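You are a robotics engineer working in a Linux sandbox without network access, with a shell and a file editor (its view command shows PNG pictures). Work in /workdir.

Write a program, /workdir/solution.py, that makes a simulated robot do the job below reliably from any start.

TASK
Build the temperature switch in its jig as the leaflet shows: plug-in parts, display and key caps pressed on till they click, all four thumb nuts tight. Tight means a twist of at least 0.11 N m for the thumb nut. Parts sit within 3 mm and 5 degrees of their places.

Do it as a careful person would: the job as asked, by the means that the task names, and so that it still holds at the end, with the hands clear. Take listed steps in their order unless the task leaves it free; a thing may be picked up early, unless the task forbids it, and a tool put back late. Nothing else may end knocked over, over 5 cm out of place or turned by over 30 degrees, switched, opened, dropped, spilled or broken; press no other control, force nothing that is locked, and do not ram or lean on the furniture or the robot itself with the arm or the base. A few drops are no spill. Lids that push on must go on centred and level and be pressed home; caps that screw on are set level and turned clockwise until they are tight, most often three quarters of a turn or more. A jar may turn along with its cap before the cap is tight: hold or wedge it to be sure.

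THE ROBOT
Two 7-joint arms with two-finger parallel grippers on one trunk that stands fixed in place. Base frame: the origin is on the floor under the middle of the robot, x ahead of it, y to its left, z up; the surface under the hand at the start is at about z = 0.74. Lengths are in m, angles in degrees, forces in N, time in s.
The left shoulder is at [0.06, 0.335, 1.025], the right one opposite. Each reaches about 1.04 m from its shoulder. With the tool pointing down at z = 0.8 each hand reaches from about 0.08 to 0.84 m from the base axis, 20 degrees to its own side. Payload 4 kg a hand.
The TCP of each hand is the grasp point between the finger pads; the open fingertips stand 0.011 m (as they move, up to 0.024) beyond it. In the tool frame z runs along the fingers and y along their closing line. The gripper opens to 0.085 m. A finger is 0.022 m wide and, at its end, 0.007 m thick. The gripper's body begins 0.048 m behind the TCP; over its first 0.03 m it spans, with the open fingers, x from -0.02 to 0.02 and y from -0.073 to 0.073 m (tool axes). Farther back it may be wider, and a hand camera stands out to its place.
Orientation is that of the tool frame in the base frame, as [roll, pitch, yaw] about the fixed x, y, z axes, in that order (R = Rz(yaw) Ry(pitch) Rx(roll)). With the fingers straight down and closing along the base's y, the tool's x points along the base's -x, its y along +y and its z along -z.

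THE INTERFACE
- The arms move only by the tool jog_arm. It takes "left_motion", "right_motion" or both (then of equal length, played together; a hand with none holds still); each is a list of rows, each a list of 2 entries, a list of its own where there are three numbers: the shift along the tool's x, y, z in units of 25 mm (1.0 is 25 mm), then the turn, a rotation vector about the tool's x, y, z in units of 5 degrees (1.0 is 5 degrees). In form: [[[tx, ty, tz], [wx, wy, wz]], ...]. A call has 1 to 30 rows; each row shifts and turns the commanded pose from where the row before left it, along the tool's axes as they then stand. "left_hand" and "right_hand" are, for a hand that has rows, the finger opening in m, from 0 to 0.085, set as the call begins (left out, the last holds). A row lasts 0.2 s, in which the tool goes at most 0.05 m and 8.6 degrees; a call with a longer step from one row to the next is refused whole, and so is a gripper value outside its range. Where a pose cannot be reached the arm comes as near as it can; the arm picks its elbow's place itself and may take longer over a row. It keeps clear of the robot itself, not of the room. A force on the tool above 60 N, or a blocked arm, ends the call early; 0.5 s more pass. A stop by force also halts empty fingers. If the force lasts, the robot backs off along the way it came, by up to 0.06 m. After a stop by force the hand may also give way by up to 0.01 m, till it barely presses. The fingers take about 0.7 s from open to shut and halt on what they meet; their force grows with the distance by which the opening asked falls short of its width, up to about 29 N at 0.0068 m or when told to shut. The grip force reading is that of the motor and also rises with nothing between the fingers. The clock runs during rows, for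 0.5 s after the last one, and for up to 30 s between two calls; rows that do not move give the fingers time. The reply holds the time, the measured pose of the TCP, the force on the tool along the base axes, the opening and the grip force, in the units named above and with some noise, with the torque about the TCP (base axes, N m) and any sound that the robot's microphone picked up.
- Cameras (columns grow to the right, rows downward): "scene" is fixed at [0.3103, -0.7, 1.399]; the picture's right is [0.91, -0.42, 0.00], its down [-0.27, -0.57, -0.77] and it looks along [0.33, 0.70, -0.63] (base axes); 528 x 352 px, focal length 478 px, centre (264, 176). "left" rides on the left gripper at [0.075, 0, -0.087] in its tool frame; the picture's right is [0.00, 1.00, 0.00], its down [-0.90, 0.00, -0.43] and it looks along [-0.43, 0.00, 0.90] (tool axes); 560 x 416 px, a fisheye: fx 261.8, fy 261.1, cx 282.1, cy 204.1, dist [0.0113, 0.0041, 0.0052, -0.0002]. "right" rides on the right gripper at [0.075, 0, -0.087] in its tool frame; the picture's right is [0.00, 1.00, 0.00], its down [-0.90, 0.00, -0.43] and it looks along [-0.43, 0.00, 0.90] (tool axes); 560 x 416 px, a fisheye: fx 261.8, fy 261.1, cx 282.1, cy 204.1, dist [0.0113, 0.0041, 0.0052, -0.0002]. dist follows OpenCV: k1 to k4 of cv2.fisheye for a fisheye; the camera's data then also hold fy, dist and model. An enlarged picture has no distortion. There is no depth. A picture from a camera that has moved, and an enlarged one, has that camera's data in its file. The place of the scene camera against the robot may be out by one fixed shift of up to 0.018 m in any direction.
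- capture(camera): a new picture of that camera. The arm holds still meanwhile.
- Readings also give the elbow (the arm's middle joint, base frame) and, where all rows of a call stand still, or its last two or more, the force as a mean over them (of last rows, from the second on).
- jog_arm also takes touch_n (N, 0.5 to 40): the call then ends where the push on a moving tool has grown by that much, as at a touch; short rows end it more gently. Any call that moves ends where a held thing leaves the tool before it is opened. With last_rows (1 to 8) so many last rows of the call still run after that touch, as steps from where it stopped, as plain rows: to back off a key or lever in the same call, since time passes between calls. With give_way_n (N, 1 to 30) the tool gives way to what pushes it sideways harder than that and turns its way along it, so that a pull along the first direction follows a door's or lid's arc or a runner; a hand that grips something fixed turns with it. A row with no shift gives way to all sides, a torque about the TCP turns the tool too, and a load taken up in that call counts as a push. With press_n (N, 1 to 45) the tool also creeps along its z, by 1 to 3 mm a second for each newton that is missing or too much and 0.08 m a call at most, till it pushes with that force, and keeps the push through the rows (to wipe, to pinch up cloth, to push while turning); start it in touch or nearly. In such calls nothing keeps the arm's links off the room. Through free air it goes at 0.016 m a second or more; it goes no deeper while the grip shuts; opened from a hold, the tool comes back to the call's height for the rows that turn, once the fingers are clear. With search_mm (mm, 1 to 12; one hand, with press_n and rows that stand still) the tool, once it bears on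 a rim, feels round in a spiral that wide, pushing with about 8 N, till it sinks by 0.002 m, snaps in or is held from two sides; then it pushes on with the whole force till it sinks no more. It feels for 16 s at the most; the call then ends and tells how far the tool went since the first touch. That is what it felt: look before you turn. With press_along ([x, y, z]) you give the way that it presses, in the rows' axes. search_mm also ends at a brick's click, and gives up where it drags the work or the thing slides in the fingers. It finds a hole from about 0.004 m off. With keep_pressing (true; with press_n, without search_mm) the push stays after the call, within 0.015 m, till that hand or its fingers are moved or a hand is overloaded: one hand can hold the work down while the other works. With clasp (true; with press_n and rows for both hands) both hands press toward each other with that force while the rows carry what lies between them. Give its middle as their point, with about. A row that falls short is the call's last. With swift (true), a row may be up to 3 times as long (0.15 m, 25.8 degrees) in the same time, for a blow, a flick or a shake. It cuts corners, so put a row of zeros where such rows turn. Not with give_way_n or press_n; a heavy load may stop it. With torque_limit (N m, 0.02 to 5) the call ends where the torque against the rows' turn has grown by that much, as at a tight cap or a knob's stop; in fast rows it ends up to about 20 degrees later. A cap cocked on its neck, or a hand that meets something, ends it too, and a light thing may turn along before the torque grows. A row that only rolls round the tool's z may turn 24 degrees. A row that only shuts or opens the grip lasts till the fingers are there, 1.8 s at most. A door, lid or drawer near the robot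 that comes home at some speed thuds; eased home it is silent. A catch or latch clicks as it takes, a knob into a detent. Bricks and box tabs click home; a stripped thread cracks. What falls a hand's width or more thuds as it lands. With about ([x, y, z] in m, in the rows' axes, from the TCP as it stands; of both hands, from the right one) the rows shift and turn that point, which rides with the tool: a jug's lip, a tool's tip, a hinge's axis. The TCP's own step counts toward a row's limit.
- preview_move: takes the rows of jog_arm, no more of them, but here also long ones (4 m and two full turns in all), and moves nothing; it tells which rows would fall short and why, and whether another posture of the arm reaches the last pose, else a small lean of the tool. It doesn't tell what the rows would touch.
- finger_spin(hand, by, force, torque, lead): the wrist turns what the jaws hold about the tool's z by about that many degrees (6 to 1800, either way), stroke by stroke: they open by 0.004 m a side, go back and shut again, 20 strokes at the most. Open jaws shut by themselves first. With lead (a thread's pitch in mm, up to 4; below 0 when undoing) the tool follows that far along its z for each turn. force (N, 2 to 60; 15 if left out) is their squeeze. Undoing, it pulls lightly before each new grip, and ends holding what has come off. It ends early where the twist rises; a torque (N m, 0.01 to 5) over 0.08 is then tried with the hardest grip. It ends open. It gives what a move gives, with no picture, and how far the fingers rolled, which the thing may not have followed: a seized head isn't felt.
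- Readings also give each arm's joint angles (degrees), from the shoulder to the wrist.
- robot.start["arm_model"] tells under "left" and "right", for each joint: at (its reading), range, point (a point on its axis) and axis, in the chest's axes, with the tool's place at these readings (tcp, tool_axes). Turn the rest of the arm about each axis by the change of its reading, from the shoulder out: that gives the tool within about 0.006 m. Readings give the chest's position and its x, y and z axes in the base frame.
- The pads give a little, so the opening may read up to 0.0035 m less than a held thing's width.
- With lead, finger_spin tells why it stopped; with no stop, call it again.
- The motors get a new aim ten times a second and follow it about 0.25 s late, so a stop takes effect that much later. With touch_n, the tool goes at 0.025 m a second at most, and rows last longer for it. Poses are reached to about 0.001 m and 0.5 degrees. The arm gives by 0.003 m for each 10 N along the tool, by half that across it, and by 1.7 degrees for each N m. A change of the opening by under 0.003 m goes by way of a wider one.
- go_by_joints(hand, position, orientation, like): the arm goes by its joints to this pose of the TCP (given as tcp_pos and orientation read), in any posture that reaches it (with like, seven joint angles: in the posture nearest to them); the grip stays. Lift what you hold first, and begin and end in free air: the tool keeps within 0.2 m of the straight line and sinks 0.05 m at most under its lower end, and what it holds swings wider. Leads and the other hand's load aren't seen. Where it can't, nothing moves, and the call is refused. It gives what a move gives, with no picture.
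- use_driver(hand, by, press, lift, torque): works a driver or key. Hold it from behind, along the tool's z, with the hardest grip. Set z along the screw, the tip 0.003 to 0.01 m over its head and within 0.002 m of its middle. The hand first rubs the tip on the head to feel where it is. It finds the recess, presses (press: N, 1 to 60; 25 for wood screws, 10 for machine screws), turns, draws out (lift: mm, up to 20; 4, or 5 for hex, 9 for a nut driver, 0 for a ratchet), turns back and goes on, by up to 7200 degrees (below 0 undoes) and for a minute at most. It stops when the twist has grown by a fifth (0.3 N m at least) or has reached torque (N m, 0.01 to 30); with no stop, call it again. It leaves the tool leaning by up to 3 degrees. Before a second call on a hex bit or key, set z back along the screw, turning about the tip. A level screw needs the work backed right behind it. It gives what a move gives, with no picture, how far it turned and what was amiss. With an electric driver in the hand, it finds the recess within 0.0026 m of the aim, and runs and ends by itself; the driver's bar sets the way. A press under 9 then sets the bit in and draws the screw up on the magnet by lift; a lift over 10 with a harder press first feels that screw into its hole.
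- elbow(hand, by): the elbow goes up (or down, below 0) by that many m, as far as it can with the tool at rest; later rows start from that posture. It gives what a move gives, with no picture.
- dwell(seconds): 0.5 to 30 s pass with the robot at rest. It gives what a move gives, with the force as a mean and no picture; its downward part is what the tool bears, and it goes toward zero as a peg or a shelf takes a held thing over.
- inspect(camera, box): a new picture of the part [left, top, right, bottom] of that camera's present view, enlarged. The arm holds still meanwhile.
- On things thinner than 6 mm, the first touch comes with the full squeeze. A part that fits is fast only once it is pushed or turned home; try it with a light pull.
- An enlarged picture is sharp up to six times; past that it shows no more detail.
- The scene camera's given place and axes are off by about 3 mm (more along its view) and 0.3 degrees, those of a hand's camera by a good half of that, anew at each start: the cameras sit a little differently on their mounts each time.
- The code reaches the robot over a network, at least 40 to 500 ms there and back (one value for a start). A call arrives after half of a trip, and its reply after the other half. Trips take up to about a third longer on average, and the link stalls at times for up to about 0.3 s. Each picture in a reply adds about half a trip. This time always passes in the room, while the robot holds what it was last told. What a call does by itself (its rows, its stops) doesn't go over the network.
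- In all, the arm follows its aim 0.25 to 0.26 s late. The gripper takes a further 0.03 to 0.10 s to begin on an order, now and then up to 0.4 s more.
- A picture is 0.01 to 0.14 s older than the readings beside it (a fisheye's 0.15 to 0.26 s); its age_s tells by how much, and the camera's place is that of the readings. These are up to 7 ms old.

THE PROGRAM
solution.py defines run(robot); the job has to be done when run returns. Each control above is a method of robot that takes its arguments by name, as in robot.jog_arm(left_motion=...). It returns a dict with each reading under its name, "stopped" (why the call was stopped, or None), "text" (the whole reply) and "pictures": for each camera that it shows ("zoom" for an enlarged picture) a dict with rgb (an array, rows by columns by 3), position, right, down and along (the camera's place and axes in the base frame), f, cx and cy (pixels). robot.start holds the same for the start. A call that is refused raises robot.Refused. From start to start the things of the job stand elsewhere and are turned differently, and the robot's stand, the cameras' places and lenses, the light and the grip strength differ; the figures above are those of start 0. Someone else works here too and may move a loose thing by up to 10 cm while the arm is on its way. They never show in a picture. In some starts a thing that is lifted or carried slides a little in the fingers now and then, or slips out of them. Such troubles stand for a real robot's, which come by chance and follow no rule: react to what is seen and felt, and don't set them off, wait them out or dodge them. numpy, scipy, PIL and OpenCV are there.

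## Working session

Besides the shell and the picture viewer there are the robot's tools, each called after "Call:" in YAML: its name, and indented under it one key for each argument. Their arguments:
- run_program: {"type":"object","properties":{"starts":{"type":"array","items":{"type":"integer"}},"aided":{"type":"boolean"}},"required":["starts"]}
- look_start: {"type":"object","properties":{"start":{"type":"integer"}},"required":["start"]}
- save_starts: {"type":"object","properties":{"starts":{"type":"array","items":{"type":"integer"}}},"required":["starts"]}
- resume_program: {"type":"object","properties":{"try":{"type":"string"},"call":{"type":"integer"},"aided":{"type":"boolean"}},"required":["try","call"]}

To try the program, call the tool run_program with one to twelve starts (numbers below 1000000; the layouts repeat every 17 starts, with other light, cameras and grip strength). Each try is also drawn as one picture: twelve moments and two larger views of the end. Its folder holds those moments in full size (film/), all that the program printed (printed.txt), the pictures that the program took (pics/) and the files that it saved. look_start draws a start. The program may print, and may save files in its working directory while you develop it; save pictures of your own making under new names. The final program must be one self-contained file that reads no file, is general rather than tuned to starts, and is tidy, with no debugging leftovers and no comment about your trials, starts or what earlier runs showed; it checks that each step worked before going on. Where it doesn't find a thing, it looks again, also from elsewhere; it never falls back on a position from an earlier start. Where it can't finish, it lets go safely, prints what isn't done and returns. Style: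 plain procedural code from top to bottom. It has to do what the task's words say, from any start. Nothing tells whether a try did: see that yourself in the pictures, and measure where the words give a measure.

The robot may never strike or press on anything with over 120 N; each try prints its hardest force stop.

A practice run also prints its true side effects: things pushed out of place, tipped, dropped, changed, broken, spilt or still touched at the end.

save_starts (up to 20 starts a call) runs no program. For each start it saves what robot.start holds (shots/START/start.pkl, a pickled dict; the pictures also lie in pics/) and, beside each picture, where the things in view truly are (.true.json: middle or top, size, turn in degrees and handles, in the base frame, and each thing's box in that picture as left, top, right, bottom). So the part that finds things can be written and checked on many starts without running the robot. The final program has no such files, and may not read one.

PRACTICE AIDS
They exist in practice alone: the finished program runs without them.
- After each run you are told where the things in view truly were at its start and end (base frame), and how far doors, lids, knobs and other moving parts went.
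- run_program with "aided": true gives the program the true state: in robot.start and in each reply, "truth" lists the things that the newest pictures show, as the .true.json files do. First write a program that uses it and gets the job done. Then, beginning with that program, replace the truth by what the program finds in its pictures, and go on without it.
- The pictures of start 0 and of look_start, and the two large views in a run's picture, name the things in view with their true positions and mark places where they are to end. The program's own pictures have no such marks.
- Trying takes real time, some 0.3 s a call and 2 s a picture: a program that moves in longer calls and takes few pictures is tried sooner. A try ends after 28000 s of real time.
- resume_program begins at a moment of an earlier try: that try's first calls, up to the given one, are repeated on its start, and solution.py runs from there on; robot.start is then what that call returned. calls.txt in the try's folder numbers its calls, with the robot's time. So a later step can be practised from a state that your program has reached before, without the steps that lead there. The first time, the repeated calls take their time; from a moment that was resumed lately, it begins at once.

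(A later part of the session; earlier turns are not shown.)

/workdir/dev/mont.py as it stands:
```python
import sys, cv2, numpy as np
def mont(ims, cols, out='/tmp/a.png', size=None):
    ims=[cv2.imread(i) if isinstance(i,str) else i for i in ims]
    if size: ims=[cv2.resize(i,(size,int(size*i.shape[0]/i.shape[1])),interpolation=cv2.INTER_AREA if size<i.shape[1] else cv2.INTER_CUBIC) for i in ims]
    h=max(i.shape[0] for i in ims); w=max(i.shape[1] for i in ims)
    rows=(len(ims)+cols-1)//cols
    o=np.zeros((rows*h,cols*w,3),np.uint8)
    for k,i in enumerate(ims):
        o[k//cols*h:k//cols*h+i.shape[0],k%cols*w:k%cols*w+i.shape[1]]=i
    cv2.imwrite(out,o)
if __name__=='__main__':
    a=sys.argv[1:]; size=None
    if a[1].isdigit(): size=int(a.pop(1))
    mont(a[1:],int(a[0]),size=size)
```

```bash
cd /workdir; cat src/f_grasp.py src/g_work.py
```

```text
# ---------------------------------------------------------------- choosing grasps

def hand_points(width):
    """Points on the fingers, the gripper's body and the camera, in the tool frame."""
    points = []
    for depth in (0, 5, 11, 18, 26, 35, 47, 60):
        thick, half = np.interp(depth, [0, 18, 35, 60], [7, 8.5, 16, 32]), np.interp(depth, [35, 47], [11, 20])
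        points += [(x, side * (width / 2 + y), tip_length(width) - depth)
                   for x, y, side in product(np.linspace(-half, half, 8), (0, thick / 2, thick), (1, -1))]
    points += [(45 * np.cos(a), 50 * np.sin(a), z) for a, z in product(np.arange(16) * np.pi / 8, (-80, -130, -190))]
    points += product((50, 75, 102), (-22, 0, 22), (-68, -95, -125))
    points += product((-45, -62), (-25, 0, 25), (-75, -125))
    return np.array(points + list(product((-20, 20), (-30, -10, 10, 30), (-48,))))


def obstacle_maps():
    """Heights that the hand must stay over, and wider ones that it should."""
    heights = obstacle_heights()
    return heights + 0.5, cv2.dilate(heights, disc(3)), np.maximum(cv2.dilate(heights, disc(8)), (S.wall_distance < 15) * (S.mat + 130))


def crowding(poses, width, maps):
    points = np.einsum('nij,pj->npi', poses[:, :3, :3], hand_points(width)) + poses[:, None, :3, 3]
    return sum(weight * np.clip(map_at(heights, points) - points[..., 2], 0, 1).sum(1) for weight, heights in zip((5, 0.4, 0.06), maps))


def strain(hand, poses, hang=35):
    """How near the arm comes to its limits at these poses and over them."""
    high = np.array([above(pose, hang) for pose in poses])
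    reach, _, roll = posture(hand, high)
    return (1e3 * ~(reachable(hand, poses) & reachable(hand, high))
            + np.maximum(0, reach - 695) / 6 + abs(roll) / 100 + np.maximum(0, abs(roll) - 120) / 8)


def upright_grip(part):
    """The two poses that a part may have in the tool frame when it is fitted."""
    held = DOWN @ shift(-Z * (part.tips + tip_length(part.size[1])))
    return [held, held @ turn(Z * 180)]


def fitting_strain(hand, part, place):
    """The strain of fitting the part at its place, for each of its two upright grips."""
    return strain(hand, np.array([place @ inverse(held) for held in upright_grip(part)]), part.tips + tip_length(part.size[1]) - 3)


def direct_grasps(part, pose, place, maps):
    """Grasps from straight above from which the same hand can fit the part."""
    if tilt_of(pose) > 3:
        return []
    spins = np.arange(0, 360, 15) if part.round else (0, 180) if part.either_way else (0,)
    options = [(pose @ turn(Z * spin), k, held) for spin in spins for k, held in enumerate(upright_grip(part))]
    poses = np.array([spun @ inverse(held) for spun, _, held in options])
    gap = part.size[1] + 8
    crowded, grasps = crowding(poses, gap, maps), []
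    for hand in SIDE:
        at_place = fitting_strain(hand, part, place)
        costs = crowded + strain(hand, poses, part.tips + tip_length(part.size[1]) - 3) + 3 * (hand != S.working)
        grasps += [SimpleNamespace(cost=cost + at_place[k], hand=hand, pose=spun, held=held, width=part.size[1], gap=gap, rest=None)
                   for cost, (spun, k, held) in zip(costs, options)]
    return grasps


def grip_frames(part, pose):
    """Frames in the part with Y along a line that the fingers can close on and Z as nearly up as its faces allow."""
    up = pose[2, :3]
    if part.round and abs(up[2]) < 0.7:
        closings, up = [unit(np.cross(up, Z)) * sign for sign in (1, -1)], unit(up * [1, 1, 0])
    else:
        up = np.eye(3)[np.argmax(abs(up))] * np.sign(up[np.argmax(abs(up))])
        closings = [turn(Z * spin)[:3, 1] for spin in range(0, 360, 15)] if part.round else [*np.eye(3), *-np.eye(3)]
    frames = []
    for closing in closings:
        if abs(closing @ up) < 0.1 and extent(part, closing) < 70:
            frames.append(np.eye(4))
            frames[-1][:3, :3] = np.column_stack([np.cross(closing, up), closing, up])
    return frames


def extent(part, direction):
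    if part.round:
        return part.size[0] * np.hypot(*direction[:2]) + part.size[2] * abs(direction[2])
    return abs(direction) @ part.size


def fetching_grasps(part, pose, maps):
    """Leaning grasps that bring a part nearer, stand it up or take it out of a tight spot, to be set down again."""
    options, middle = [], Z * part.size[2] / 2
    for frame in grip_frames(part, pose):
        length, width, height = (extent(part, axis) for axis in frame[:3, :3].T)
        along, up = np.arange(0.5 - length / 2, length / 2), np.arange(0.5 - height / 2, height / 2)
        contact = np.array(list(product(along, [0], up))) if not part.round else carry(inverse(frame), np.outer(
            np.arange(0.5, part.size[2]), Z) - middle)
        in_base = pose @ shift(middle) @ frame
        floor = in_base[2, 3] - extent(part, pose[2, :3]) / 2
        rolls = (0, -8, 8, -14, 14, -20, 20, -25, 25) if height > 30 else (0,)
        pitches = (0, -8, 8, -16, 16) + (() if part.large else (-24, 24, -32, 32, -40, 40, -45, 45, -50, 50))
        for pitch, roll, aside in product(pitches, rolls, (0,) if part.large else (0, -3, 3, -6, 6, -9, 9, -12, 12)):
            gap = min(85, width + 9 + 0.6 * abs(roll))
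            tips = turn(Y * pitch) @ turn(X * roll) @ DOWN @ shift(X * aside)
            corners = np.array([(11 * i, (gap / 2 + 7) * j, 0) for i, j in SQUARE])
            spare = carry(in_base @ tips, corners)[:, 2].min() - (floor + 1.3 if height > 3 else floor - 2.5)
            deepest = min(spare / -(in_base @ tips)[2, 2], 7 if height < 30 else 0)
            for depth in (deepest, deepest - 3):
                grip = tips @ shift(Z * depth)
                on_pad = carry(inverse(grip), contact)
                hold = np.sum((abs(on_pad[:, 0]) < 10.5) & (on_pad[:, 2] < -0.3)) ** (1 if part.round else 0.5)
                for tip_over in (0,) if part.large else (0, 90, -90):
                    rest = turn(Y * tip_over)
                    upright = (rest @ inverse(frame))[2, 2]
                    drop = max(0, 1 - carry(rest @ grip, corners * [1, 0, 0])[:, 2].min() - (length if tip_over else height) / 2)
                    if abs(pitch + tip_over) <= 50 and hold > 2.4 and (drop < 5 or height < 3):
                        cost = (25 + 150 * (1 - (abs(upright) if part.reversible else upright)) + 3 * max(0, 7 - hold) + 2.5 * drop
                                + abs(pitch) / 8 + abs(roll) / 3 + abs(aside) / 4)
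                        held = inverse(shift(middle) @ frame @ grip @ shift(-Z * tip_length(width)))
                        options.append(SimpleNamespace(cost=cost, pose=pose, held=held, width=width, gap=gap, rest=rest @ inverse(frame)))
    grasps = []
    for gap, hand in product({option.gap for option in options}, SIDE):
        group = [option for option in options if option.gap == gap]
        poses = np.array([pose @ inverse(option.held) for option in group])
        costs = np.array([option.cost for option in group]) + strain(hand, poses) + 3 * (hand != S.working)
        best = np.argsort(costs)[:1500]
        for k, cost in zip(best, costs[best] + crowding(poses[best], gap, maps)):
            grasps.append(SimpleNamespace(**{**vars(group[k]), 'hand': hand, 'cost': cost}))
    return grasps


def choose_grasp(part, pose, place, failed):
    """The best grasp that is unlike those that have failed, or None."""
    forget(part, pose)
    maps = obstacle_maps()
    remember(part, pose)
    grasps = direct_grasps(part, pose, place, maps)
    if failed or min([grasp.cost for grasp in grasps], default=1e3) > 25:
        grasps += fetching_grasps(part, pose, maps)
    for grasp in grasps:
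        reach = grasp.pose @ inverse(grasp.held)
        grasp.cost += 30 * sum(abs(reach - other)[:3, :3].max() < 0.2 and abs(reach - other).max() < 6 for other in failed)
    return min([grasp for grasp in grasps if grasp.cost < 1e3], key=lambda grasp: grasp.cost, default=None)


def choose_spot(hand, rest, place):
    """A free spot and a turn at which to set the held part down so that it can be fitted from there."""
    part, maps = S.held.part, obstacle_maps()
    ground = ground_heights()
    flat = (cv2.dilate(maps[0], disc(2)) < ground + 1) & (cv2.erode(ground, disc(2)) == ground) & (S.wall_distance > 40)
    room = cv2.distanceTransform(flat.astype(np.uint8), cv2.DIST_L2, 5)
    spots = np.array(list(product(range(400, 760, 20), range(-340, 360, 20), [0])), float)
    spots[:, 2] = map_at(ground, spots)
    spots = spots[map_at(room, spots) > 20]
    lift = Z * extent(part, rest[2, :3]) / 2
    turned = [turn(Z * yaw) @ shift(lift) @ rest @ shift(-Z * part.size[2] / 2) for yaw in range(0, 360, 15)]
    poses = np.array([shift(spot) @ pose for spot in spots for pose in turned])
    grid = np.array(list(product(np.linspace(-0.5, 0.5, 7), (-0.5, 0, 0.5), (0.5,)))) * part.size
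    free = map_at(room, np.einsum('nij,pj->npi', poses[:, :3, :3], grid) + poses[:, None, :3, 3]).min(1)
    costs = (np.maximum(0, 32 - free) + 1e3 * (free < 4) + 8 * (poses[:, 2, 3] < S.mat - 1 + turned[0][2, 3])
             + np.linalg.norm(poses[:, :2, 3] - place[:2, 3], axis=1) / 40)
    if not part.round and rest[2, 2] > 0.9:
        costs += 4 * (1 - poses[:, :3, 0] @ place[:3, 0])
    fitters = [other for other in SIDE if fitting_strain(other, part, place).min() < 1e3]
    costs += np.min([np.maximum(0, np.linalg.norm(poses[:, :3, 3] - shoulder(other), axis=1) - 700) + 3 * (other != hand)
                     for other in fitters or SIDE], axis=0)
    tools = poses @ inverse(S.held.pose)
    costs += strain(hand, tools)
    best = np.argsort(costs)[:1500]
    points = hand_points(S.held.width + 8)
    rise = max(0, 0.8 - (carry(tools[0], points)[:, 2].min() - spots[0, 2]))
    tools = shift(Z * rise) @ tools[best]
    return tools[np.argmin(costs[best] + crowding(tools, S.held.width + 8, maps))], rise


# ---------------------------------------------------------------- handling the parts

def let_go(hand, by=6):
    """Opens the fingers a little and backs off."""
    jog(hand, [STILL] * 2, opening(hand) + by)
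    S.held, start = None, S.aim[hand]
    move(hand, start @ shift(-Z * 12), above(start @ shift(-Z * 12)), step=20, rest=0)


def holding(hand):
    return S.held is not None and opening(hand) > S.held.width - 4


def pick_up(thing, grasp):
    """Checks from just over the part that it is still there, then grips it. Tells whether it is held."""
    part, hand = MODELS[thing.name], grasp.hand
    take_turn(hand)
    goal = grasp.pose @ inverse(grasp.held)
    standoff = shift(-Z * (24 if part.size[2] < 30 else 34))
    if not travel(hand, goal @ standoff, width=grasp.gap, rest=3):
        return False
    view = look(hand, middle_of(part, grasp.pose), part.size.max() / 2 + 12)
    pose = fit(part, thing.views + [view], grasp.pose, (1, 1, 0.3, 0, 0, 0 if part.round else 2), (0.8, 0.4, 0.3))
    shown, expected = agreement(part, [view], fit(part, [view], pose, (0.3, 0.3, 0, 0, 0, 0.5), (0.8, 0.4)))
    if shown < 0.35 * expected:
        return False
    goal = pose @ inverse(grasp.held)
    move(hand, goal, step=5, touch_n=4)
    if (inverse(tool(hand)) @ goal)[2, 3] > (2.5 if grasp.rest is None else 4):
        return False
    settle(hand, goal, 0.9)
    relative = inverse(tool(hand)) @ pose
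    jog(hand, [STILL] * 3, 0)
    if not -3.6 < opening(hand) - grasp.width < 1.5 + (grasp.gap - grasp.width - 9):
        let_go(hand, 8)
        return False
    centred = shift(Y * -middle_of(part, relative)[1]) @ placed(relative[:3, 3], grasp.held)
    S.held = SimpleNamespace(part=part, pose=centred, width=grasp.width)
    forget(part, pose)
    if part.size[2] < 3 and pose[2, 3] > S.mat + 3:
        S.left_behind.append(carry(pose, corners_of(part) * [1, 1, 0]))
    S.chart_is_new = False
    return move(hand, shift(Z * 6) @ S.aim[hand], step=6, rest=0) and holding(hand)


def measure_in_hand(hand):
    """Updates the held part's pose in the hand from a picture. Tells whether the picture shows it."""
    part, now = S.held.part, tool(hand)
    pose = now @ S.held.pose
    views = [look(hand, middle_of(part, pose), part.size.max() / 2 + 12)]
    firm = (1, 0.2, 1, 1, 1, 0.5) if part.large else (1, 0.1, 0.1, 0, 0.3, 0)
    found = fit(part, views, pose, firm, (1.2, 0.8, 0.4, 0.3))
    shown, expected = agreement(part, views, found)
    if shown < 0.5 * expected or np.linalg.norm(middle_of(part, found) - middle_of(part, pose)) > 0.9:
        rolls = (0, -12, 12, -24, 24) if part.size[2] > 30 else (0,)
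        guesses = [nudge(part, pose, np.array([0, 0, -sunk, roll, pitch, 0]))
                   for sunk, roll, pitch in product((-2, 0, 2, 4, 7), rolls, (0, -4, 4, -9, 9, -15, 15, -25, 25))]
        loose = (9, 2, 9, 20, 20, 2) if part.large else (9, 0.3, 3, 0, 20, 0)
        tried = [fit(part, views, guess, loose) for _, guess in search(part, views, guesses, 9)[:6]]
        found = max(tried, key=lambda option: np.dot(agreement(part, views, option), (1, -0.4)))
        shown, expected = agreement(part, views, found)
    if shown > 0.4 * expected:
        S.held.pose = inverse(now) @ found
    return shown > 0.4 * expected


def set_down(hand, rest, place):
    """Sets the held part down on a free spot, resting as asked. Gives where it now is."""
    part = S.held.part
    if part.large and travel(hand, drawn_in(hand, above(S.aim[hand], hang_of(S.aim[hand]))), rest=3):
        measure_in_hand(hand)
    goal, rise = choose_spot(hand, rest, place)
    if holding(hand) and travel(hand, shift(Z * 10) @ goal) and holding(hand):
        move(hand, shift(-Z * (0 if rise else 6)) @ goal, step=1.5, touch_n=2)
    pose = tool(hand) @ S.held.pose
    remember(part, pose)
    let_go(hand, 8)
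    return middle_of(part, pose)


def insert(hand, step, place):
    """Lowers the held part into its place and presses it home. Tells whether it went in."""
    part = S.held.part
    is_nut = step.name == 'nut'
    home = step.entry - 0.8 if is_nut else 1.0

    def height():
        return (tool(hand) @ S.held.pose)[2, 3] - place[2, 3]

    def goal(lift):
        return shift(Z * lift) @ place @ inverse(S.held.pose)

    if not travel(hand, goal(step.entry + 10), rest=3):
        return False
    for _ in range(3):
        if not holding(hand) or not measure_in_hand(hand):
            return False
        tips = carry(inverse(S.held.pose), [(x, 0, tip_length(S.held.width)) for x in (-11, 11)])
        if tips[:, 2].min() < part.tips - 1.2 or not reachable(hand, goal(step.entry)):
            return False
        move(hand, goal(step.entry + 2), step=4, rest=2)
        settle(hand, goal(step.entry + 2), 0.3)
        S.clicked = False
        move(hand, goal(-2), step=2 if step.entry < 10 else 3.5, touch_n=4)
        if holding(hand) and not S.clicked and (step.clicks or height() > home):
            jog(hand, [STILL] * 4, press_n=18 if step.clicks else 9, search_mm=2.5)
        if not holding(hand) or S.clicked and step.clicks or height() < home:
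            return True
        move(hand, placed(tool(hand)[:3, 3] + Z * (step.entry + 10 - height()), goal(0)), step=5, rest=3)
    return False


def tighten(hand):
    """Spins the held nut down its stud. Tells whether the twist rose to a tight one."""
    jog(hand, [STILL] * 3, press_n=4)
    for _ in range(5):
        S.reply = S.robot.finger_spin(hand=hand, by=1080, force=20, torque=0.15, lead=0.7)
        S.aim[hand] = tool(hand)
        if S.reply['stopped']:
            return 'torque asked' in S.reply['stopped']
    return False


def check_assembly(hand, step):
    """Measures the assembly anew. Gives the part's pose if it is seen on or near its place, and whether it sits right."""
    part = MODELS[step.name]
    views = close_views(hand, S.jig[:3, 3] + 20 * Z, 80)
    for name in ['studs'] + list(S.hosts)[1:][-1:]:
        S.hosts[name] = fit(MODELS[name], views, S.hosts[name], (0.5, 0.5, 0 if name == 'studs' else 0.3, 0, 0, 0.5), (1.0, 0.7, 0.4, 0.3))
    place = S.hosts[step.host] @ step.offset
    guesses = [shift(Z * lift) @ place for lift in np.arange(0, step.entry + 3, 1.5)]
    _, share, pose = best_fit(part, views, guesses, 3, (9, 9, 9, 6, 6, 0 if part.round else 6))
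    if share < 0.35:
        return None, False
    error = inverse(place) @ pose
    good = np.linalg.norm(middle_of(part, pose) - middle_of(part, place)) < 1.8 and tilt_of(error) < (1.5 if part.large else 5)
    if good:
        S.built.append((part, pose))
        S.assembly_views = views
        if 'board' in step.name:
            S.hosts[step.name] = fit(part, views, placed(pose[:3, 3], place), LEVEL)
    return pose, good


def do_step(step):
    """Finds the part, brings it into reach and upright if need be, fits it and checks it. Tells whether it sits."""
    part, hint, failed = MODELS[step.name], None, []
    for _ in range(10):
        place = S.hosts[step.host] @ step.offset
        thing = find(step.name, place[:3, 3], hint)
        if thing is None:
            return False
        hint = middle_of(part, thing.pose)
        grasp = choose_grasp(part, thing.pose, place, failed)
        if grasp is None:
            return False
        hand = grasp.hand
        if not pick_up(thing, grasp):
            failed.append(grasp.pose @ inverse(grasp.held))
            if S.held is not None:
                let_go(hand)
            move(hand, above(S.aim[hand]), step=20, rest=0)
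        elif grasp.rest is not None:
            hint = set_down(hand, grasp.rest, place)
        elif not insert(hand, step, place):
            hint = set_down(hand, np.eye(4), place)
        else:
            tight = step.name != 'nut' or holding(hand) and tighten(hand)
            let_go(hand, 5 if step.name != 'nut' else 3.5)
            pose, good = check_assembly(hand, step)
            if good:
                return tight
            hint = place[:3, 3] + Z * part.size[2] if pose is None else middle_of(part, pose)
    return False


def start(robot):
    S.robot, S.reply, S.aim, S.working, S.held, S.clicked = robot, robot.start, {}, 'right', None, False
    S.aim = {hand: tool(hand) for hand in SIDE}
    S.camera_on_tool = {hand: inverse(tool(hand)) @ stated_camera(robot.start['pictures'][hand]) for hand in SIDE}
    S.mount, S.cast = {hand: np.eye(4) for hand in SIDE}, {hand: np.zeros(2) for hand in SIDE}
    S.mat, S.wall_distance = 740 + MAT_THICKNESS, np.full(MAP_SHAPE, 1e3, np.float32)
    S.jig, S.hosts, S.built, S.blobs, S.left_behind, S.assembly_views = None, {}, [], [], [], []
    take_turn('left')


def run(robot):
    start(robot)
    to_do = list(LEAFLET)
    if set_up():
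        while to_do and do_step(to_do[0]):
            to_do.pop(0)
    park(S.working)
    print('Not done: ' + ', '.join(step.name for step in to_do) if to_do else 'The temperature switch is built.')
```

```bash
cd /workdir; cat dev/build.py dev/hook.py dev/show.sh dev/ed.py; cat dev/lib.py
```

```text
"""build.py [final | STOP [RUN STEP]]"""
import sys,glob
core=''.join(open(f).read() for f in sorted(glob.glob('/workdir/src/*.py')))
a=sys.argv[1:]
if a and a[0]=='final': out=core
else:
    out=core+f"\n_STOP={int(a[0]) if a else 99}; _N0=0; _RESUME={(a[1],int(a[2])) if len(a)>2 else None}\n"+open('/workdir/dev/hook.py').read()
open('/workdir/solution.py','w').write(out); compile(out,'solution.py','exec'); print(len(core.splitlines()),'lines')


# ======== dev hook
import pickle as _pk, sys as _sys, traceback as _tb, time as _time
np.set_printoptions(precision=2, suppress=True, linewidth=220)
_LOG = open('log.txt', 'w', buffering=1); _CALLS = []
def _say(*a): print(*a, file=_LOG)
def _pp(T):
    if T is None: return 'None'
    return f"{T[:3,3].round(2)} tilt {angle_between(Z,T[:3,2]):.1f} yaw {np.degrees(np.arctan2(T[1,0],T[0,0])):.1f}"
def _tp(T):
    l, y = lean_and_yaw(T); return f"{T[:3,3].round(2)} lean {l[:2].round(1)} yaw {y:.1f}"
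class _Proxy:
    def __init__(self, r): self.r = r; self.start = r.start; self.Refused = r.Refused; self.n = _N0; self.truth = []
    def __getattr__(self, name):
        def f(**k):
            rep = getattr(self.r, name)(**k); self.n += 1
            keep = {a: b for a, b in rep.items() if a not in ('pictures', 'text')}
            if name == 'inspect': keep['pic'] = {a: b for a, b in rep['pictures']['zoom'].items() if a != 'rgb'}; self.truth = rep.get('truth', [])
            _CALLS.append((self.n, name, k, keep))
            if name != 'inspect':
                h = k.get('hand') or ('left' if 'left_motion' in k else 'right'); rows = len(k.get(h + '_motion', []))
                opt = {a: (round(b * 1000, 1) if a.endswith('_hand') else b) for a, b in k.items() if not a.endswith('motion') and a != 'hand'}
                T = shift(np.array(rep[h + '_tcp_pos']) * 1000); T[:3, :3] = Rotation.from_euler('xyz', rep[h + '_orientation'], degrees=True).as_matrix()
                extra = {a: b for a, b in rep.items() if not a.startswith(('left', 'right', 'chest', 'stopped')) and a not in ('text', 't', 'pictures', 'truth', 'stopped', 'arm_model')}
                _say(f"    #{self.n} t{rep['t']:.0f} {h[0]} r{rows} {opt or ''} {_tp(T)} F{rep[h+'_ft_force']} w{rep[h+'_opening']*1000:.1f} j{rep[h+'_joint angles'][5:]}", extra or '', (rep['stopped'] or '').replace('the force on the tool changed by as much as was asked', 'TOUCH').split('; the commanded')[0])
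            else: _say(f"    #{self.n} look")
            return rep
        return f
def _wrap(name, show):
    g = globals()[name]
    def f(*a, **k):
        t = _time.process_time(); r = g(*a, **k)
        try: _say(f"  {name} [{_time.process_time()-t:.1f}s]", show(r, *a, **k))
        except Exception as e: _say('show failed', name, repr(e))
        return r
    globals()[name] = f
def _true(P):
    T = [t for t in S.robot.truth if np.linalg.norm(np.array(t['centre']) * 1000 - P) < 14]
    return ' TRUE ' + str([(t['name'], (np.array(t['centre']) * 1000 - P).round(1).tolist(), t['yaw'], t.get('tilt')) for t in T]) if T else ''
_wrap('identify', lambda r, names, views, place, levels: f"{names} {len(views)}v at {place} -> {r[1]} {r[0]:.2f} {_pp(r[2])}")
_wrap('examine', lambda r, name, *a: f"{name} -> " + (f"{r.name} {_pp(r.pose)}" + _true(middle_of(MODELS[r.name], r.pose)) if r else 'NONE'))
_wrap('choose_grasp', lambda r, *a: f"{r.hand} cost {r.cost:.1f} {'direct' if r.rest is None else 'FETCH up ' + str(r.rest[2,:3])} gap {r.gap:.0f} {_tp(r.pose @ inverse(r.held))}" if r else 'NONE')
_wrap('choose_spot', lambda r, *a: f"{_tp(r[0])} rise {r[1]:.1f}")
_wrap('pick_up', lambda r, *a: f"{r} " + (_pp(S.held.pose) if S.held else ''))
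_wrap('measure_in_hand', lambda r, h: f"{r} {_pp(S.held.pose)} agree {_AG[-1]}" + _true(middle_of(S.held.part, tool(h) @ S.held.pose)))
_wrap('insert', lambda r, h, st, place: f"{r} clicked {S.clicked} err {((tool(h) @ S.held.pose)[:3,3] - place[:3,3])}")
_wrap('tighten', lambda r, h: r)
_wrap('chart', lambda r, v: ' '.join(sorted(f"{b.colour[:3]}{b.area:.0f}({b.place[0]:.0f},{b.place[1]:.0f})" for b in S.blobs if b.colour != 'wood')))
_wrap('check_assembly', lambda r, h, st: f"{st.name} good {r[1]} " + (f"err {_pp(inverse(S.hosts[st.host] @ st.offset) @ r[0])}" + _true(middle_of(MODELS[st.name], r[0])) if r[0] is not None else 'NOT SEEN') + ' | ' + ' | '.join(f'{k} {_pp(v)}' for k, v in S.hosts.items()))
_wrap('set_up', lambda r: f"{_pp(S.jig)} " + str({h: np.hstack([m[:3, 3], rotation_of(m)]).round(2).tolist() for h, m in S.mount.items()}))
_AG = []; _ag = agreement
def agreement(*a):
    r = _ag(*a); _AG.append(round(float(r[0] / r[1]), 2)); return r
_do = do_step
def do_step(step):
    i = [k for k, s in enumerate(LEAFLET) if s is step][0]
    _say(f"STEP {i} {step.name} call {S.robot.n} t {S.reply['t']}")
    names = {id(m): n for n, m in MODELS.items()}
    state = {k: v for k, v in vars(S).items() if k not in ('robot', 'reply')}; state['built'] = [(names[id(p)], T) for p, T in S.built]
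    state['blobs'] = [SimpleNamespace(**{**vars(b), 'view': None}) for b in S.blobs]
    state['assembly_views'] = [SimpleNamespace(**{**vars(v), 'tones': v.tones.astype(np.float16)}) for v in S.assembly_views]; state['wall_distance'] = S.wall_distance.astype(np.float16)
    import gzip
    _pk.dump((S.robot.n, state), gzip.open(f'state{i}.pkl.gz', 'wb', 1))
    if i >= _STOP: return False
    r = _do(step); _say(f"END {i} {step.name} {r}"); return r
_run = run
def run(robot):
    robot = _Proxy(robot)
    try:
        if _RESUME:
            import gzip
            n, state = _pk.load(gzip.open(f'/workdir/runs/{_RESUME[0]}/state{_RESUME[1]}.pkl.gz')); vars(S).update(state)
            S.built = [(MODELS[a], T) for a, T in S.built]; S.wall_distance = S.wall_distance.astype(np.float32)
            for v in S.assembly_views: v.tones = v.tones.astype(np.float32)
            S.robot = robot; robot.n = n + 1; S.reply = robot.r.dwell(seconds=0.5)
            for step in LEAFLET[_RESUME[1]:]:
                if not do_step(step): print('failed', step.name); break
            park(S.working)
        else: _run(robot)
    except Exception:
        _say(_tb.format_exc()); print('EXC', _tb.format_exc().splitlines()[-1])
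    _pk.dump(_CALLS, open('calls.pkl', 'wb'))
#!/bin/bash
# show.sh RUN [from-step [to-step]] : full log of steps; without steps only the summary lines
f=$(ls -d /workdir/runs/$1/ /workdir/runs/$1*/ 2>/dev/null | awk "{print length, \$0}" | sort -n | cut -d" " -f2 | head -1)log.txt
if [ -z "$2" ]; then grep -E '^(STEP|END.*False|Trace)|^  (set_up|examine.*NONE|choose_grasp.*(FETCH|NONE)|pick_up.*False|measure_in_hand.*False|insert.*\] False|tighten|check_assembly.*False|chart)|Error' $f | cut -c1-${W:-130} | awk '/^STEP/{printf "%s[%s %s c%s t%d]", (p?" ":""), $2, $3, $(NF-2), $NF; p=1; next} {if(p)print ""; p=0; print} END{print ""}'
else awk -v a=$2 -v b=${3:-$2} '/^STEP/{on=($2>=a&&$2<=b)} on' $f | grep -v ' look$' | sed -E "s/\{'stopped in[^}]*touch[^}]*\}//; s/'stopped in row [^}]*(\}|'heard)/\1/; s/ j\[[^]]*\]//" | cut -c1-${W:-200}; fi
def sub(f,a,b):
    f=f if '/' in f else [x for x in __import__('glob').glob('/workdir/src/*.py') if x.split('/')[-1].startswith(f)][0]
    s=open(f).read(); assert s.count(a)==1,(f,a,s.count(a)); open(f,'w').write(s.replace(a,b))
import sys,glob,pickle,json,os,time
sys.path.insert(0,'/workdir/dev')
exec(''.join(open(f).read() for f in sorted(glob.glob('/workdir/src/*.py'))))
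from mont import mont
np.set_printoptions(precision=2,suppress=True,linewidth=200)
def reset():
    S.camera_on_tool={h:shift(75,0,-87)@turn(Y*-25.5)@turn(Z*90) for h in SIDE}; S.mount={h:np.eye(4) for h in SIDE}; S.cast={h:np.zeros(2) for h in SIDE}
reset()
def old_view(h,p):
    T=stated_camera(p)@inverse(S.camera_on_tool[h]); S.reply={h+'_tcp_pos':T[:3,3]/1000,h+'_orientation':Rotation.from_matrix(T[:3,:3]).as_euler('xyz',degrees=True)}
    return view_of(h,p)
def load(run):
    D=pickle.load(open(glob.glob(f'/workdir/runs/{run}*/data.pkl')[0],'rb'))
    for d in D:
        d['hand']=d.get('hand',d.get('h')); d['v']=old_view(d['hand'],d['pic']); d['v'].rgb=d['pic']['rgb']
    return D
def rgb_of(v): return v.rgb if hasattr(v,'rgb') else np.clip(np.exp(v.tones)-12,0,255).astype(np.uint8)
def draw(v,items,s=1.0,crop=None):
    im=cv2.resize(np.ascontiguousarray(rgb_of(v)[...,::-1]),None,fx=s,fy=s,interpolation=cv2.INTER_CUBIC)
    for part,pose in items:
        m=match_edges(part,pose,v,0.4); uv=pixels(v,carry(pose,m.points)); q=m.clear*np.exp(-(m.error/max(.3,1.2/m.scale))**2)
        for (u,w),g in zip(uv,q): cv2.circle(im,(int(round((u+.5)*s-.5)),int(round((w+.5)*s-.5))),1,(255,255,0) if g>.4 else (255,0,255),-1)
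    if crop:
        part,pose=items[0]; c=(pixels(v,middle_of(part,pose))*s).astype(int); im=cv2.getRectSubPix(im,(crop,crop),(float(c[0]),float(c[1])))
    return im
def face(v,pose,origin,ex,ey,half,px=0.05,grid=1):
    xs=np.arange(-half[0],half[0],px); ys=np.arange(half[1],-half[1],-px); A,B=np.meshgrid(xs,ys)
    uv=pixels(v,carry(pose,np.array(origin)+A[...,None]*ex+B[...,None]*ey)).astype(np.float32)
    im=cv2.remap(rgb_of(v),uv[...,0],uv[...,1],cv2.INTER_CUBIC)[...,::-1].copy()
    for k in np.arange(-80,81,grid):
        u=int(round((k+half[0])/px)); w=int(round((half[1]-k)/px)); L=14 if k%(5*grid)==0 else 6
        cv2.line(im,(u,0),(u,L),(0,255,255),1); cv2.line(im,(0,w),(L,w),(0,255,255),1)
        if k%(5*grid)==0: cv2.putText(im,str(k),(u-6,28),0,0.4,(0,255,255)); cv2.putText(im,str(k),(16,w+4),0,0.4,(0,255,255))
    return im
def pp(T): 
    return f"{T[:3,3].round(2)} tilt {angle_between(Z,T[:3,2]):.1f} yaw {np.degrees(np.arctan2(T[1,0],T[0,0])):.1f}"
def pm(): return {h:np.hstack([m[:3,3],rotation_of(m)]).round(2).tolist() for h,m in S.mount.items()}
def pic(run,n,hand='left'):
    f=glob.glob(f'/workdir/runs/{run}*/pics/{n:03d}_zoom.json')[0]; j=json.load(open(f)); j['rgb']=cv2.imread(f[:-4]+'png')[...,::-1].copy()
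    v=old_view(hand,j); v.rgb=j['rgb']; return v
import gzip
class Run:
    """Pictures and states of a run made with the hook."""
    def __init__(self,name):
        self.dir=min(glob.glob(f'/workdir/runs/{name}*'),key=len)
        self.calls=pickle.load(open(self.dir+'/calls.pkl','rb')) if os.path.exists(self.dir+'/calls.pkl') else []
        files=sorted(glob.glob(self.dir+'/pics/*_zoom.png'),key=lambda f:int(os.path.basename(f).split('_')[0])); ins=[c for c in self.calls if c[1]=='inspect']
        self.pics={c[0]:(f,c) for f,c in zip(files[len(files)-len(ins):],ins)}
    def view(self,n):
        self.reply(n); f,c=self.pics[n]; j=dict(c[3]['pic']); j['rgb']=cv2.imread(f)[...,::-1].copy(); v=view_of(c[2]['camera'],j); v.rgb=j['rgb']; v.truth=c[3].get('truth',[]); return v
    def views(self,a,b): return [self.view(n) for n in self.pics if a<=n<=b]
    def reply(self,n): S.reply=[c[3] for c in self.calls if c[0]<=n and c[1]!='inspect'][-1]
    def state(self,i):
        n,state=pickle.load(gzip.open(f'{self.dir}/state{i}.pkl.gz')); vars(S).update(state)
        S.built=[(MODELS[a],T) for a,T in S.built]; S.wall_distance=S.wall_distance.astype(np.float32)
        for v in S.assembly_views: v.tones=v.tones.astype(np.float32)
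```

```bash
cd /workdir; ls
```

```text
dev
pics
runs
shots
solution.py
src
start0
```

```bash
cd /workdir; W=190 dev/show.sh 017_start13 1 2; W=190 dev/show.sh 017_start13 5 5
```

```text
STEP 1 connector call 66 t 133.1
    #67 t138 l r17 {'left_hand': 85.0} [758.5 429.3 862. ] lean [ 0.1 -0.1] yaw 90.1 F[0.5, -0.2, -0.3] w85.1  
    #69 t141 l r9 {'left_hand': 85.0} [710.3 329.5 862. ] lean [ 0.1 -0.1] yaw 90.1 F[-0.5, 1.3, -0.5] w85.1  
  identify [1.0s] ['connector', 'green cap'] 2v at [740.06 344.49 759.2 ] -> connector 0.86 [740.37 344.21 749.63] tilt 1.0 yaw -119.1
  examine [1.1s] connector -> connector [740.35 344.32 750.2 ] tilt 0.0 yaw -118.5 TRUE [('output connector', [-0.3, 0.7, 0.8], -119.0, 0)]
  choose_grasp [0.0s] left cost 1.1 direct gap 28 [740.35 344.32 781.53] lean [-0.  0.] yaw -118.5
    #71 t149 l r27 {'left_hand': 28.0} [739.8 344.1 804.9] lean [-0.1 -0. ] yaw -118.5 F[-0.1, 0.1, -0.2] w27.3  
    #73 t151 l r8 {'touch_n': 4} [739.8 344.2 781.1] lean [-0.1 -0. ] yaw -118.5 F[-0.3, 0.3, -0.2] w27.3  
    #74 t153 l r3 {'left_hand': 0.0} [739.8 344.2 781. ] lean [-0.1 -0. ] yaw -119.0 F[-0.8, 1.1, 1.4] w20.1  
    #75 t154 l r4  [740.  345.2 787. ] lean [-0.1 -0. ] yaw -119.0 F[-0.7, -0.5, -0.1] w20.1  
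  pick_up [0.0s] True [ 0.59 -0.01 31.43] tilt 180.0 yaw 0.0
    #76 t161 l r30  [589.4 -15.  808.9] lean [0.  0.1] yaw 89.5 F[0.4, -0.3, -0.2] w20.1  
    #77 t162 l r1  [589.5 -15.  809. ] lean [0.  0.1] yaw 89.5 F[-0.3, -0.5, -0.6] w20.1  
  measure_in_hand [0.1s] True [-0.06 -0.87 34.31] tilt 177.8 yaw 0.0 agree 0.79 TRUE [('output connector', [-0.3, -1.4, 4.3], 90.0, 0)]
    #79 t164 l r6  [589.  -16.6 803.3] lean [2.  0.2] yaw 89.5 F[-0.5, -0.6, 0.7] w20.1  
    #80 t166 l r3  [589.8 -16.9 804. ] lean [2.  0.1] yaw 89.5 F[-0.5, -0.1, -1.0] w20.1  
    #81 t168 l r8 {'touch_n': 4} [590.1 -17.  798.5] lean [ 2.2 -0. ] yaw 89.6 F[0.0, -0.3, 1.2] w20.1 {} stopped in row 7 (left hand): TOUCH
    #82 t174 l r4 {'press_n': 18, 'search_mm': 2.5} [591.2 -13.4 793.8] lean [1.3 0.2] yaw 89.4 F[-1.3, -0.2, 1.0] w20.1 {'the left tool went since the first touch': [0.0008, 0.004, -0.0044]
  insert [0.1s] True clicked True err [ 1.48  2.79 -2.79]
    #83 t175 l r2 {'left_hand': 25.1} [591.3 -13.6 793.3] lean [1.3 0.2] yaw 89.5 F[0.0, 0.3, 0.4] w24.6  
    #84 t177 l r7  [590.5 -15.3 841. ] lean [1.3 0.2] yaw 89.4 F[-0.3, -0.3, 0.6] w24.6  
    #85 t181 l r11 {'left_hand': 85.0} [660.1 105.  861.8] lean [ 0.3 -0.2] yaw 89.8 F[-1.1, -0.3, -0.1] w85.1  
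    #87 t184 l r9 {'left_hand': 85.0} [561.3  13.9 861.6] lean [-0.2 -0.1] yaw 89.9 F[0.1, 0.2, -0.6] w85.1  
  check_assembly [0.2s] connector good True err [-0.31 -0.32 -0.25] tilt 1.7 yaw -0.2 TRUE [('output connector', [-0.3, 0.5, 1.7], 90.0, 0)] | studs [590.97  19.83 756.2 ] tilt 0.0 yaw -90.1
END 1 connector True
STEP 2 buzzer call 88 t 183.9
    #89 t189 l r17 {'left_hand': 85.0} [660.1 461.  861.8] lean [ 0.1 -0.1] yaw 90.3 F[-1.0, -0.8, -0.2] w85.1  
    #91 t192 l r9 {'left_hand': 85.0} [560.8 371.3 861.7] lean [ 0.1 -0.1] yaw 90.3 F[-0.4, -0.3, -0.1] w85.1  
  identify [0.2s] ['buzzer'] 2v at [590.8  376.37 759.2 ] -> buzzer 0.77 [588.07 379.61 749.87] tilt 1.6 yaw -19.0
  examine [0.3s] buzzer -> buzzer [588.4  379.47 750.2 ] tilt 0.0 yaw -34.9 TRUE [('buzzer', [-0.4, 0.5, 0.3], -45.0, 0)]
  choose_grasp [0.0s] left cost 0.4 direct gap 20 [588.4  379.47 781.6 ] lean [-0.  0.] yaw 160.1
    #93 t196 l r17 {'left_hand': 20.0} [586.7 379.5 806.1] lean [0.1 0.2] yaw 159.8 F[-0.3, -0.3, -0.2] w20.0  
    #95 t199 l r8 {'touch_n': 4} [588.  379.  781.2] lean [0.1 0.2] yaw 159.8 F[-0.1, -0.2, -0.4] w20.0  
    #96 t201 l r3 {'left_hand': 0.0} [588.1 379.  781.3] lean [0.1 0.2] yaw 160.3 F[0.1, 0.7, -0.2] w12.0  
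    #97 t202 l r4  [588.8 380.2 787.3] lean [0.  0.1] yaw 160.3 F[0.2, 0.7, 0.7] w12.0  
  pick_up [0.0s] True [ 0.33  0.   31.11] tilt 180.0 yaw 0.0
    #98 t207 l r21  [591.3   9.9 809.3] lean [-0.3 -0.2] yaw 90.0 F[0.4, 0.6, -0.3] w12.0  
  measure_in_hand [0.0s] True [ 0.77 -0.05 31.11] tilt 180.0 yaw 0.0 agree 0.55 TRUE [('buzzer', [-0.4, 1.0, 1.3], -115.0, 0)]
    #100 t210 l r7  [591.3   9.3 800.8] lean [-0.3 -0.2] yaw 90.0 F[0.2, -0.2, 0.9] w12.0  
    #101 t211 l r3  [591.1   9.4 800.8] lean [0.3 0.2] yaw 90.0 F[-0.5, 0.0, -0.2] w12.0  
    #102 t212 l r3  [591.5  10.3 801.2] lean [0.3 0.2] yaw 90.0 F[0.1, -0.4, -0.9] w12.0  
    #103 t214 l r3  [591.4  10.4 801.2] lean [-0.3 -0.2] yaw 90.0 F[-1.0, 0.0, 0.6] w12.0  
    #104 t215 l r3  [591.2   9.3 801.3] lean [-0.3 -0.2] yaw 89.9 F[0.4, 0.3, -0.3] w12.0  
    #105 t216 l r3  [591.5  10.  800.4] lean [0.3 0.2] yaw 89.9 F[0.9, 0.1, -0.4] w12.0  
    #106 t219 l r8 {'touch_n': 4} [591.4   9.8 793.8] lean [0.3 0.2] yaw 90.0 F[0.1, -1.5, 2.0] w12.0 {'heard': 'snap', } stopped in row 8 (left hand): TOUCH
  insert [0.0s] True clicked True err [-0.07 -0.07  0.17]
    #107 t220 l r2 {'left_hand': 17.0} [591.4   9.8 793.9] lean [0.3 0.2] yaw 90.0 F[-0.2, 0.5, 0.2] w16.7  
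    #108 t222 l r7  [591.6   9.2 841.6] lean [0.2 0.2] yaw 89.9 F[-0.1, -0.6, 0.1] w16.7  
    #109 t225 l r9 {'left_hand': 85.0} [660.6 104.7 862.1] lean [0.2 0.1] yaw 89.9 F[0.5, 0.3, 0.2] w85.3  
    #111 t228 l r9 {'left_hand': 85.0} [560.9  15.2 862.2] lean [-0.2 -0. ] yaw 90.0 F[0.3, -0.1, -0.1] w85.3  
  check_assembly [0.1s] buzzer good True err [-0.54  0.53 -0.19] tilt 3.2 yaw 0.0 TRUE [('power board', [-0.8, 10.9, -4.7], -90.0, 0), ('buzzer', [-0.8, -0.1, 1.3], -115.0, 0)] | studs [591.
END 2 buzzer True
STEP 5 pillar call 171 t 347.7
    #172 t351 l r10 {'left_hand': 85.0} [722.   74.3 862.1] lean [ 0.  -0.2] yaw 90.1 F[-0.9, 0.6, -0.7] w85.4  
    #174 t354 l r9 {'left_hand': 85.0} [622.2 -16.5 861.7] lean [ 0.  -0.2] yaw 90.1 F[0.0, -0.1, -0.1] w85.4  
  identify [0.3s] ['pillar'] 2v at [652.22 -11.04 770.2 ] -> pillar 0.68 [651.89 -11.48 749.78] tilt 1.0 yaw -35.0
  examine [0.3s] pillar -> pillar [651.58 -11.63 750.2 ] tilt 0.0 yaw -72.5 TRUE [('board pillar', [-0.6, 0.6, 0.8], 99.0, 0)]
  choose_grasp [0.0s] left cost 0.6 direct gap 18 [651.58 -11.63 786.62] lean [ 0. -0.] yaw 137.5
    #176 t358 l r14 {'left_hand': 18.0} [651.7 -11.4 810.4] lean [0.1 0.2] yaw 137.4 F[0.2, 0.4, -0.1] w17.9  
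    #178 t361 l r8 {'touch_n': 4} [652.2 -10.7 785.8] lean [0.1 0.3] yaw 137.4 F[0.3, -0.1, -1.1] w17.9  
    #179 t362 l r3  [651.8 -11.7 785.9] lean [0.1 0.3] yaw 137.4 F[0.3, 0.0, 0.0] w17.9  
    #180 t364 l r3 {'left_hand': 0.0} [651.8 -11.7 785.9] lean [0.1 0.3] yaw 137.4 F[-0.1, 0.3, -0.1] w9.6  
    #181 t366 l r4  [651.6 -11.6 792.6] lean [0.1 0.2] yaw 137.4 F[0.2, 0.0, 0.1] w9.6  
  pick_up [0.0s] True [-0.08 -0.02 35.91] tilt 180.0 yaw 0.0
    #182 t369 l r12  [611.1 -33.2 847.9] lean [ 0.1 -0.1] yaw 134.9 F[0.5, 0.9, 0.6] w9.6  
  measure_in_hand [0.1s] True [ 0.1  -0.9  35.51] tilt 179.5 yaw 0.0 agree 0.78 TRUE [('board pillar', [-1.8, 0.5, 0.6], 96.0, 0)]
    #184 t372 l r7  [610.5 -32.9 839.1] lean [ 0.1 -0. ] yaw 134.9 F[0.1, 0.1, 0.4] w9.6  
    #185 t373 l r3  [611.1 -33.8 839.8] lean [0.2 0.5] yaw 134.9 F[-0.1, -0.7, 0.6] w9.6  
    #186 t374 l r3  [611.1 -32.6 839.8] lean [0.2 0.5] yaw 134.9 F[-0.5, 0.3, -0.4] w9.6  
    #187 t376 l r3  [611.1 -32.6 839.6] lean [0.2 0.5] yaw 134.9 F[-0.3, 0.4, -0.4] w9.6  
    #188 t377 l r3  [611.  -33.9 839.9] lean [0.6 0.4] yaw 134.9 F[0.1, 1.0, 0.4] w9.6  
    #189 t378 l r3  [611.2 -33.  840.2] lean [0.7 0.3] yaw 134.9 F[-0.2, 0.5, 0.7] w9.6  
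    #190 t380 l r3  [611.  -33.6 839.9] lean [0.2 0.5] yaw 134.9 F[0.6, -0.5, 0.1] w9.6  
    #191 t383 l r16 {'touch_n': 4} [610.8 -33.5 798.2] lean [0.2 0.2] yaw 134.9 F[0.7, 0.6, 3.1] w9.6  
  insert [0.1s] True clicked False err [-0.05 -0.34 -0.51]
    #192 t385 l r2 {'left_hand': 14.6} [610.5 -33.4 796.2] lean [0.2 0.2] yaw 134.9 F[-0.7, 0.3, -0.4] w15.0  
    #193 t387 l r7  [610.5 -34.  840.4] lean [0.1 0.2] yaw 134.9 F[-0.5, -0.4, 1.0] w15.0  
    #194 t391 l r13 {'left_hand': 85.0} [660.1 105.5 861.8] lean [-0.  -0.2] yaw 89.9 F[-1.0, 0.2, -0.3] w84.7  
    #196 t394 l r9 {'left_hand': 85.0} [560.6  14.3 862.1] lean [-0.  -0.2] yaw 89.9 F[0.0, -0.4, -0.1] w84.7  
  check_assembly [0.2s] pillar good True err [ 0.35 -0.77 -1.  ] tilt 0.9 yaw 0.0 TRUE [('board pillar', [-0.4, 0.2, 1.8], 96.0, 0)] | studs [590.57  19.54 756.2 ] tilt 0.0 yaw -90.3 | power
END 5 pillar True
```

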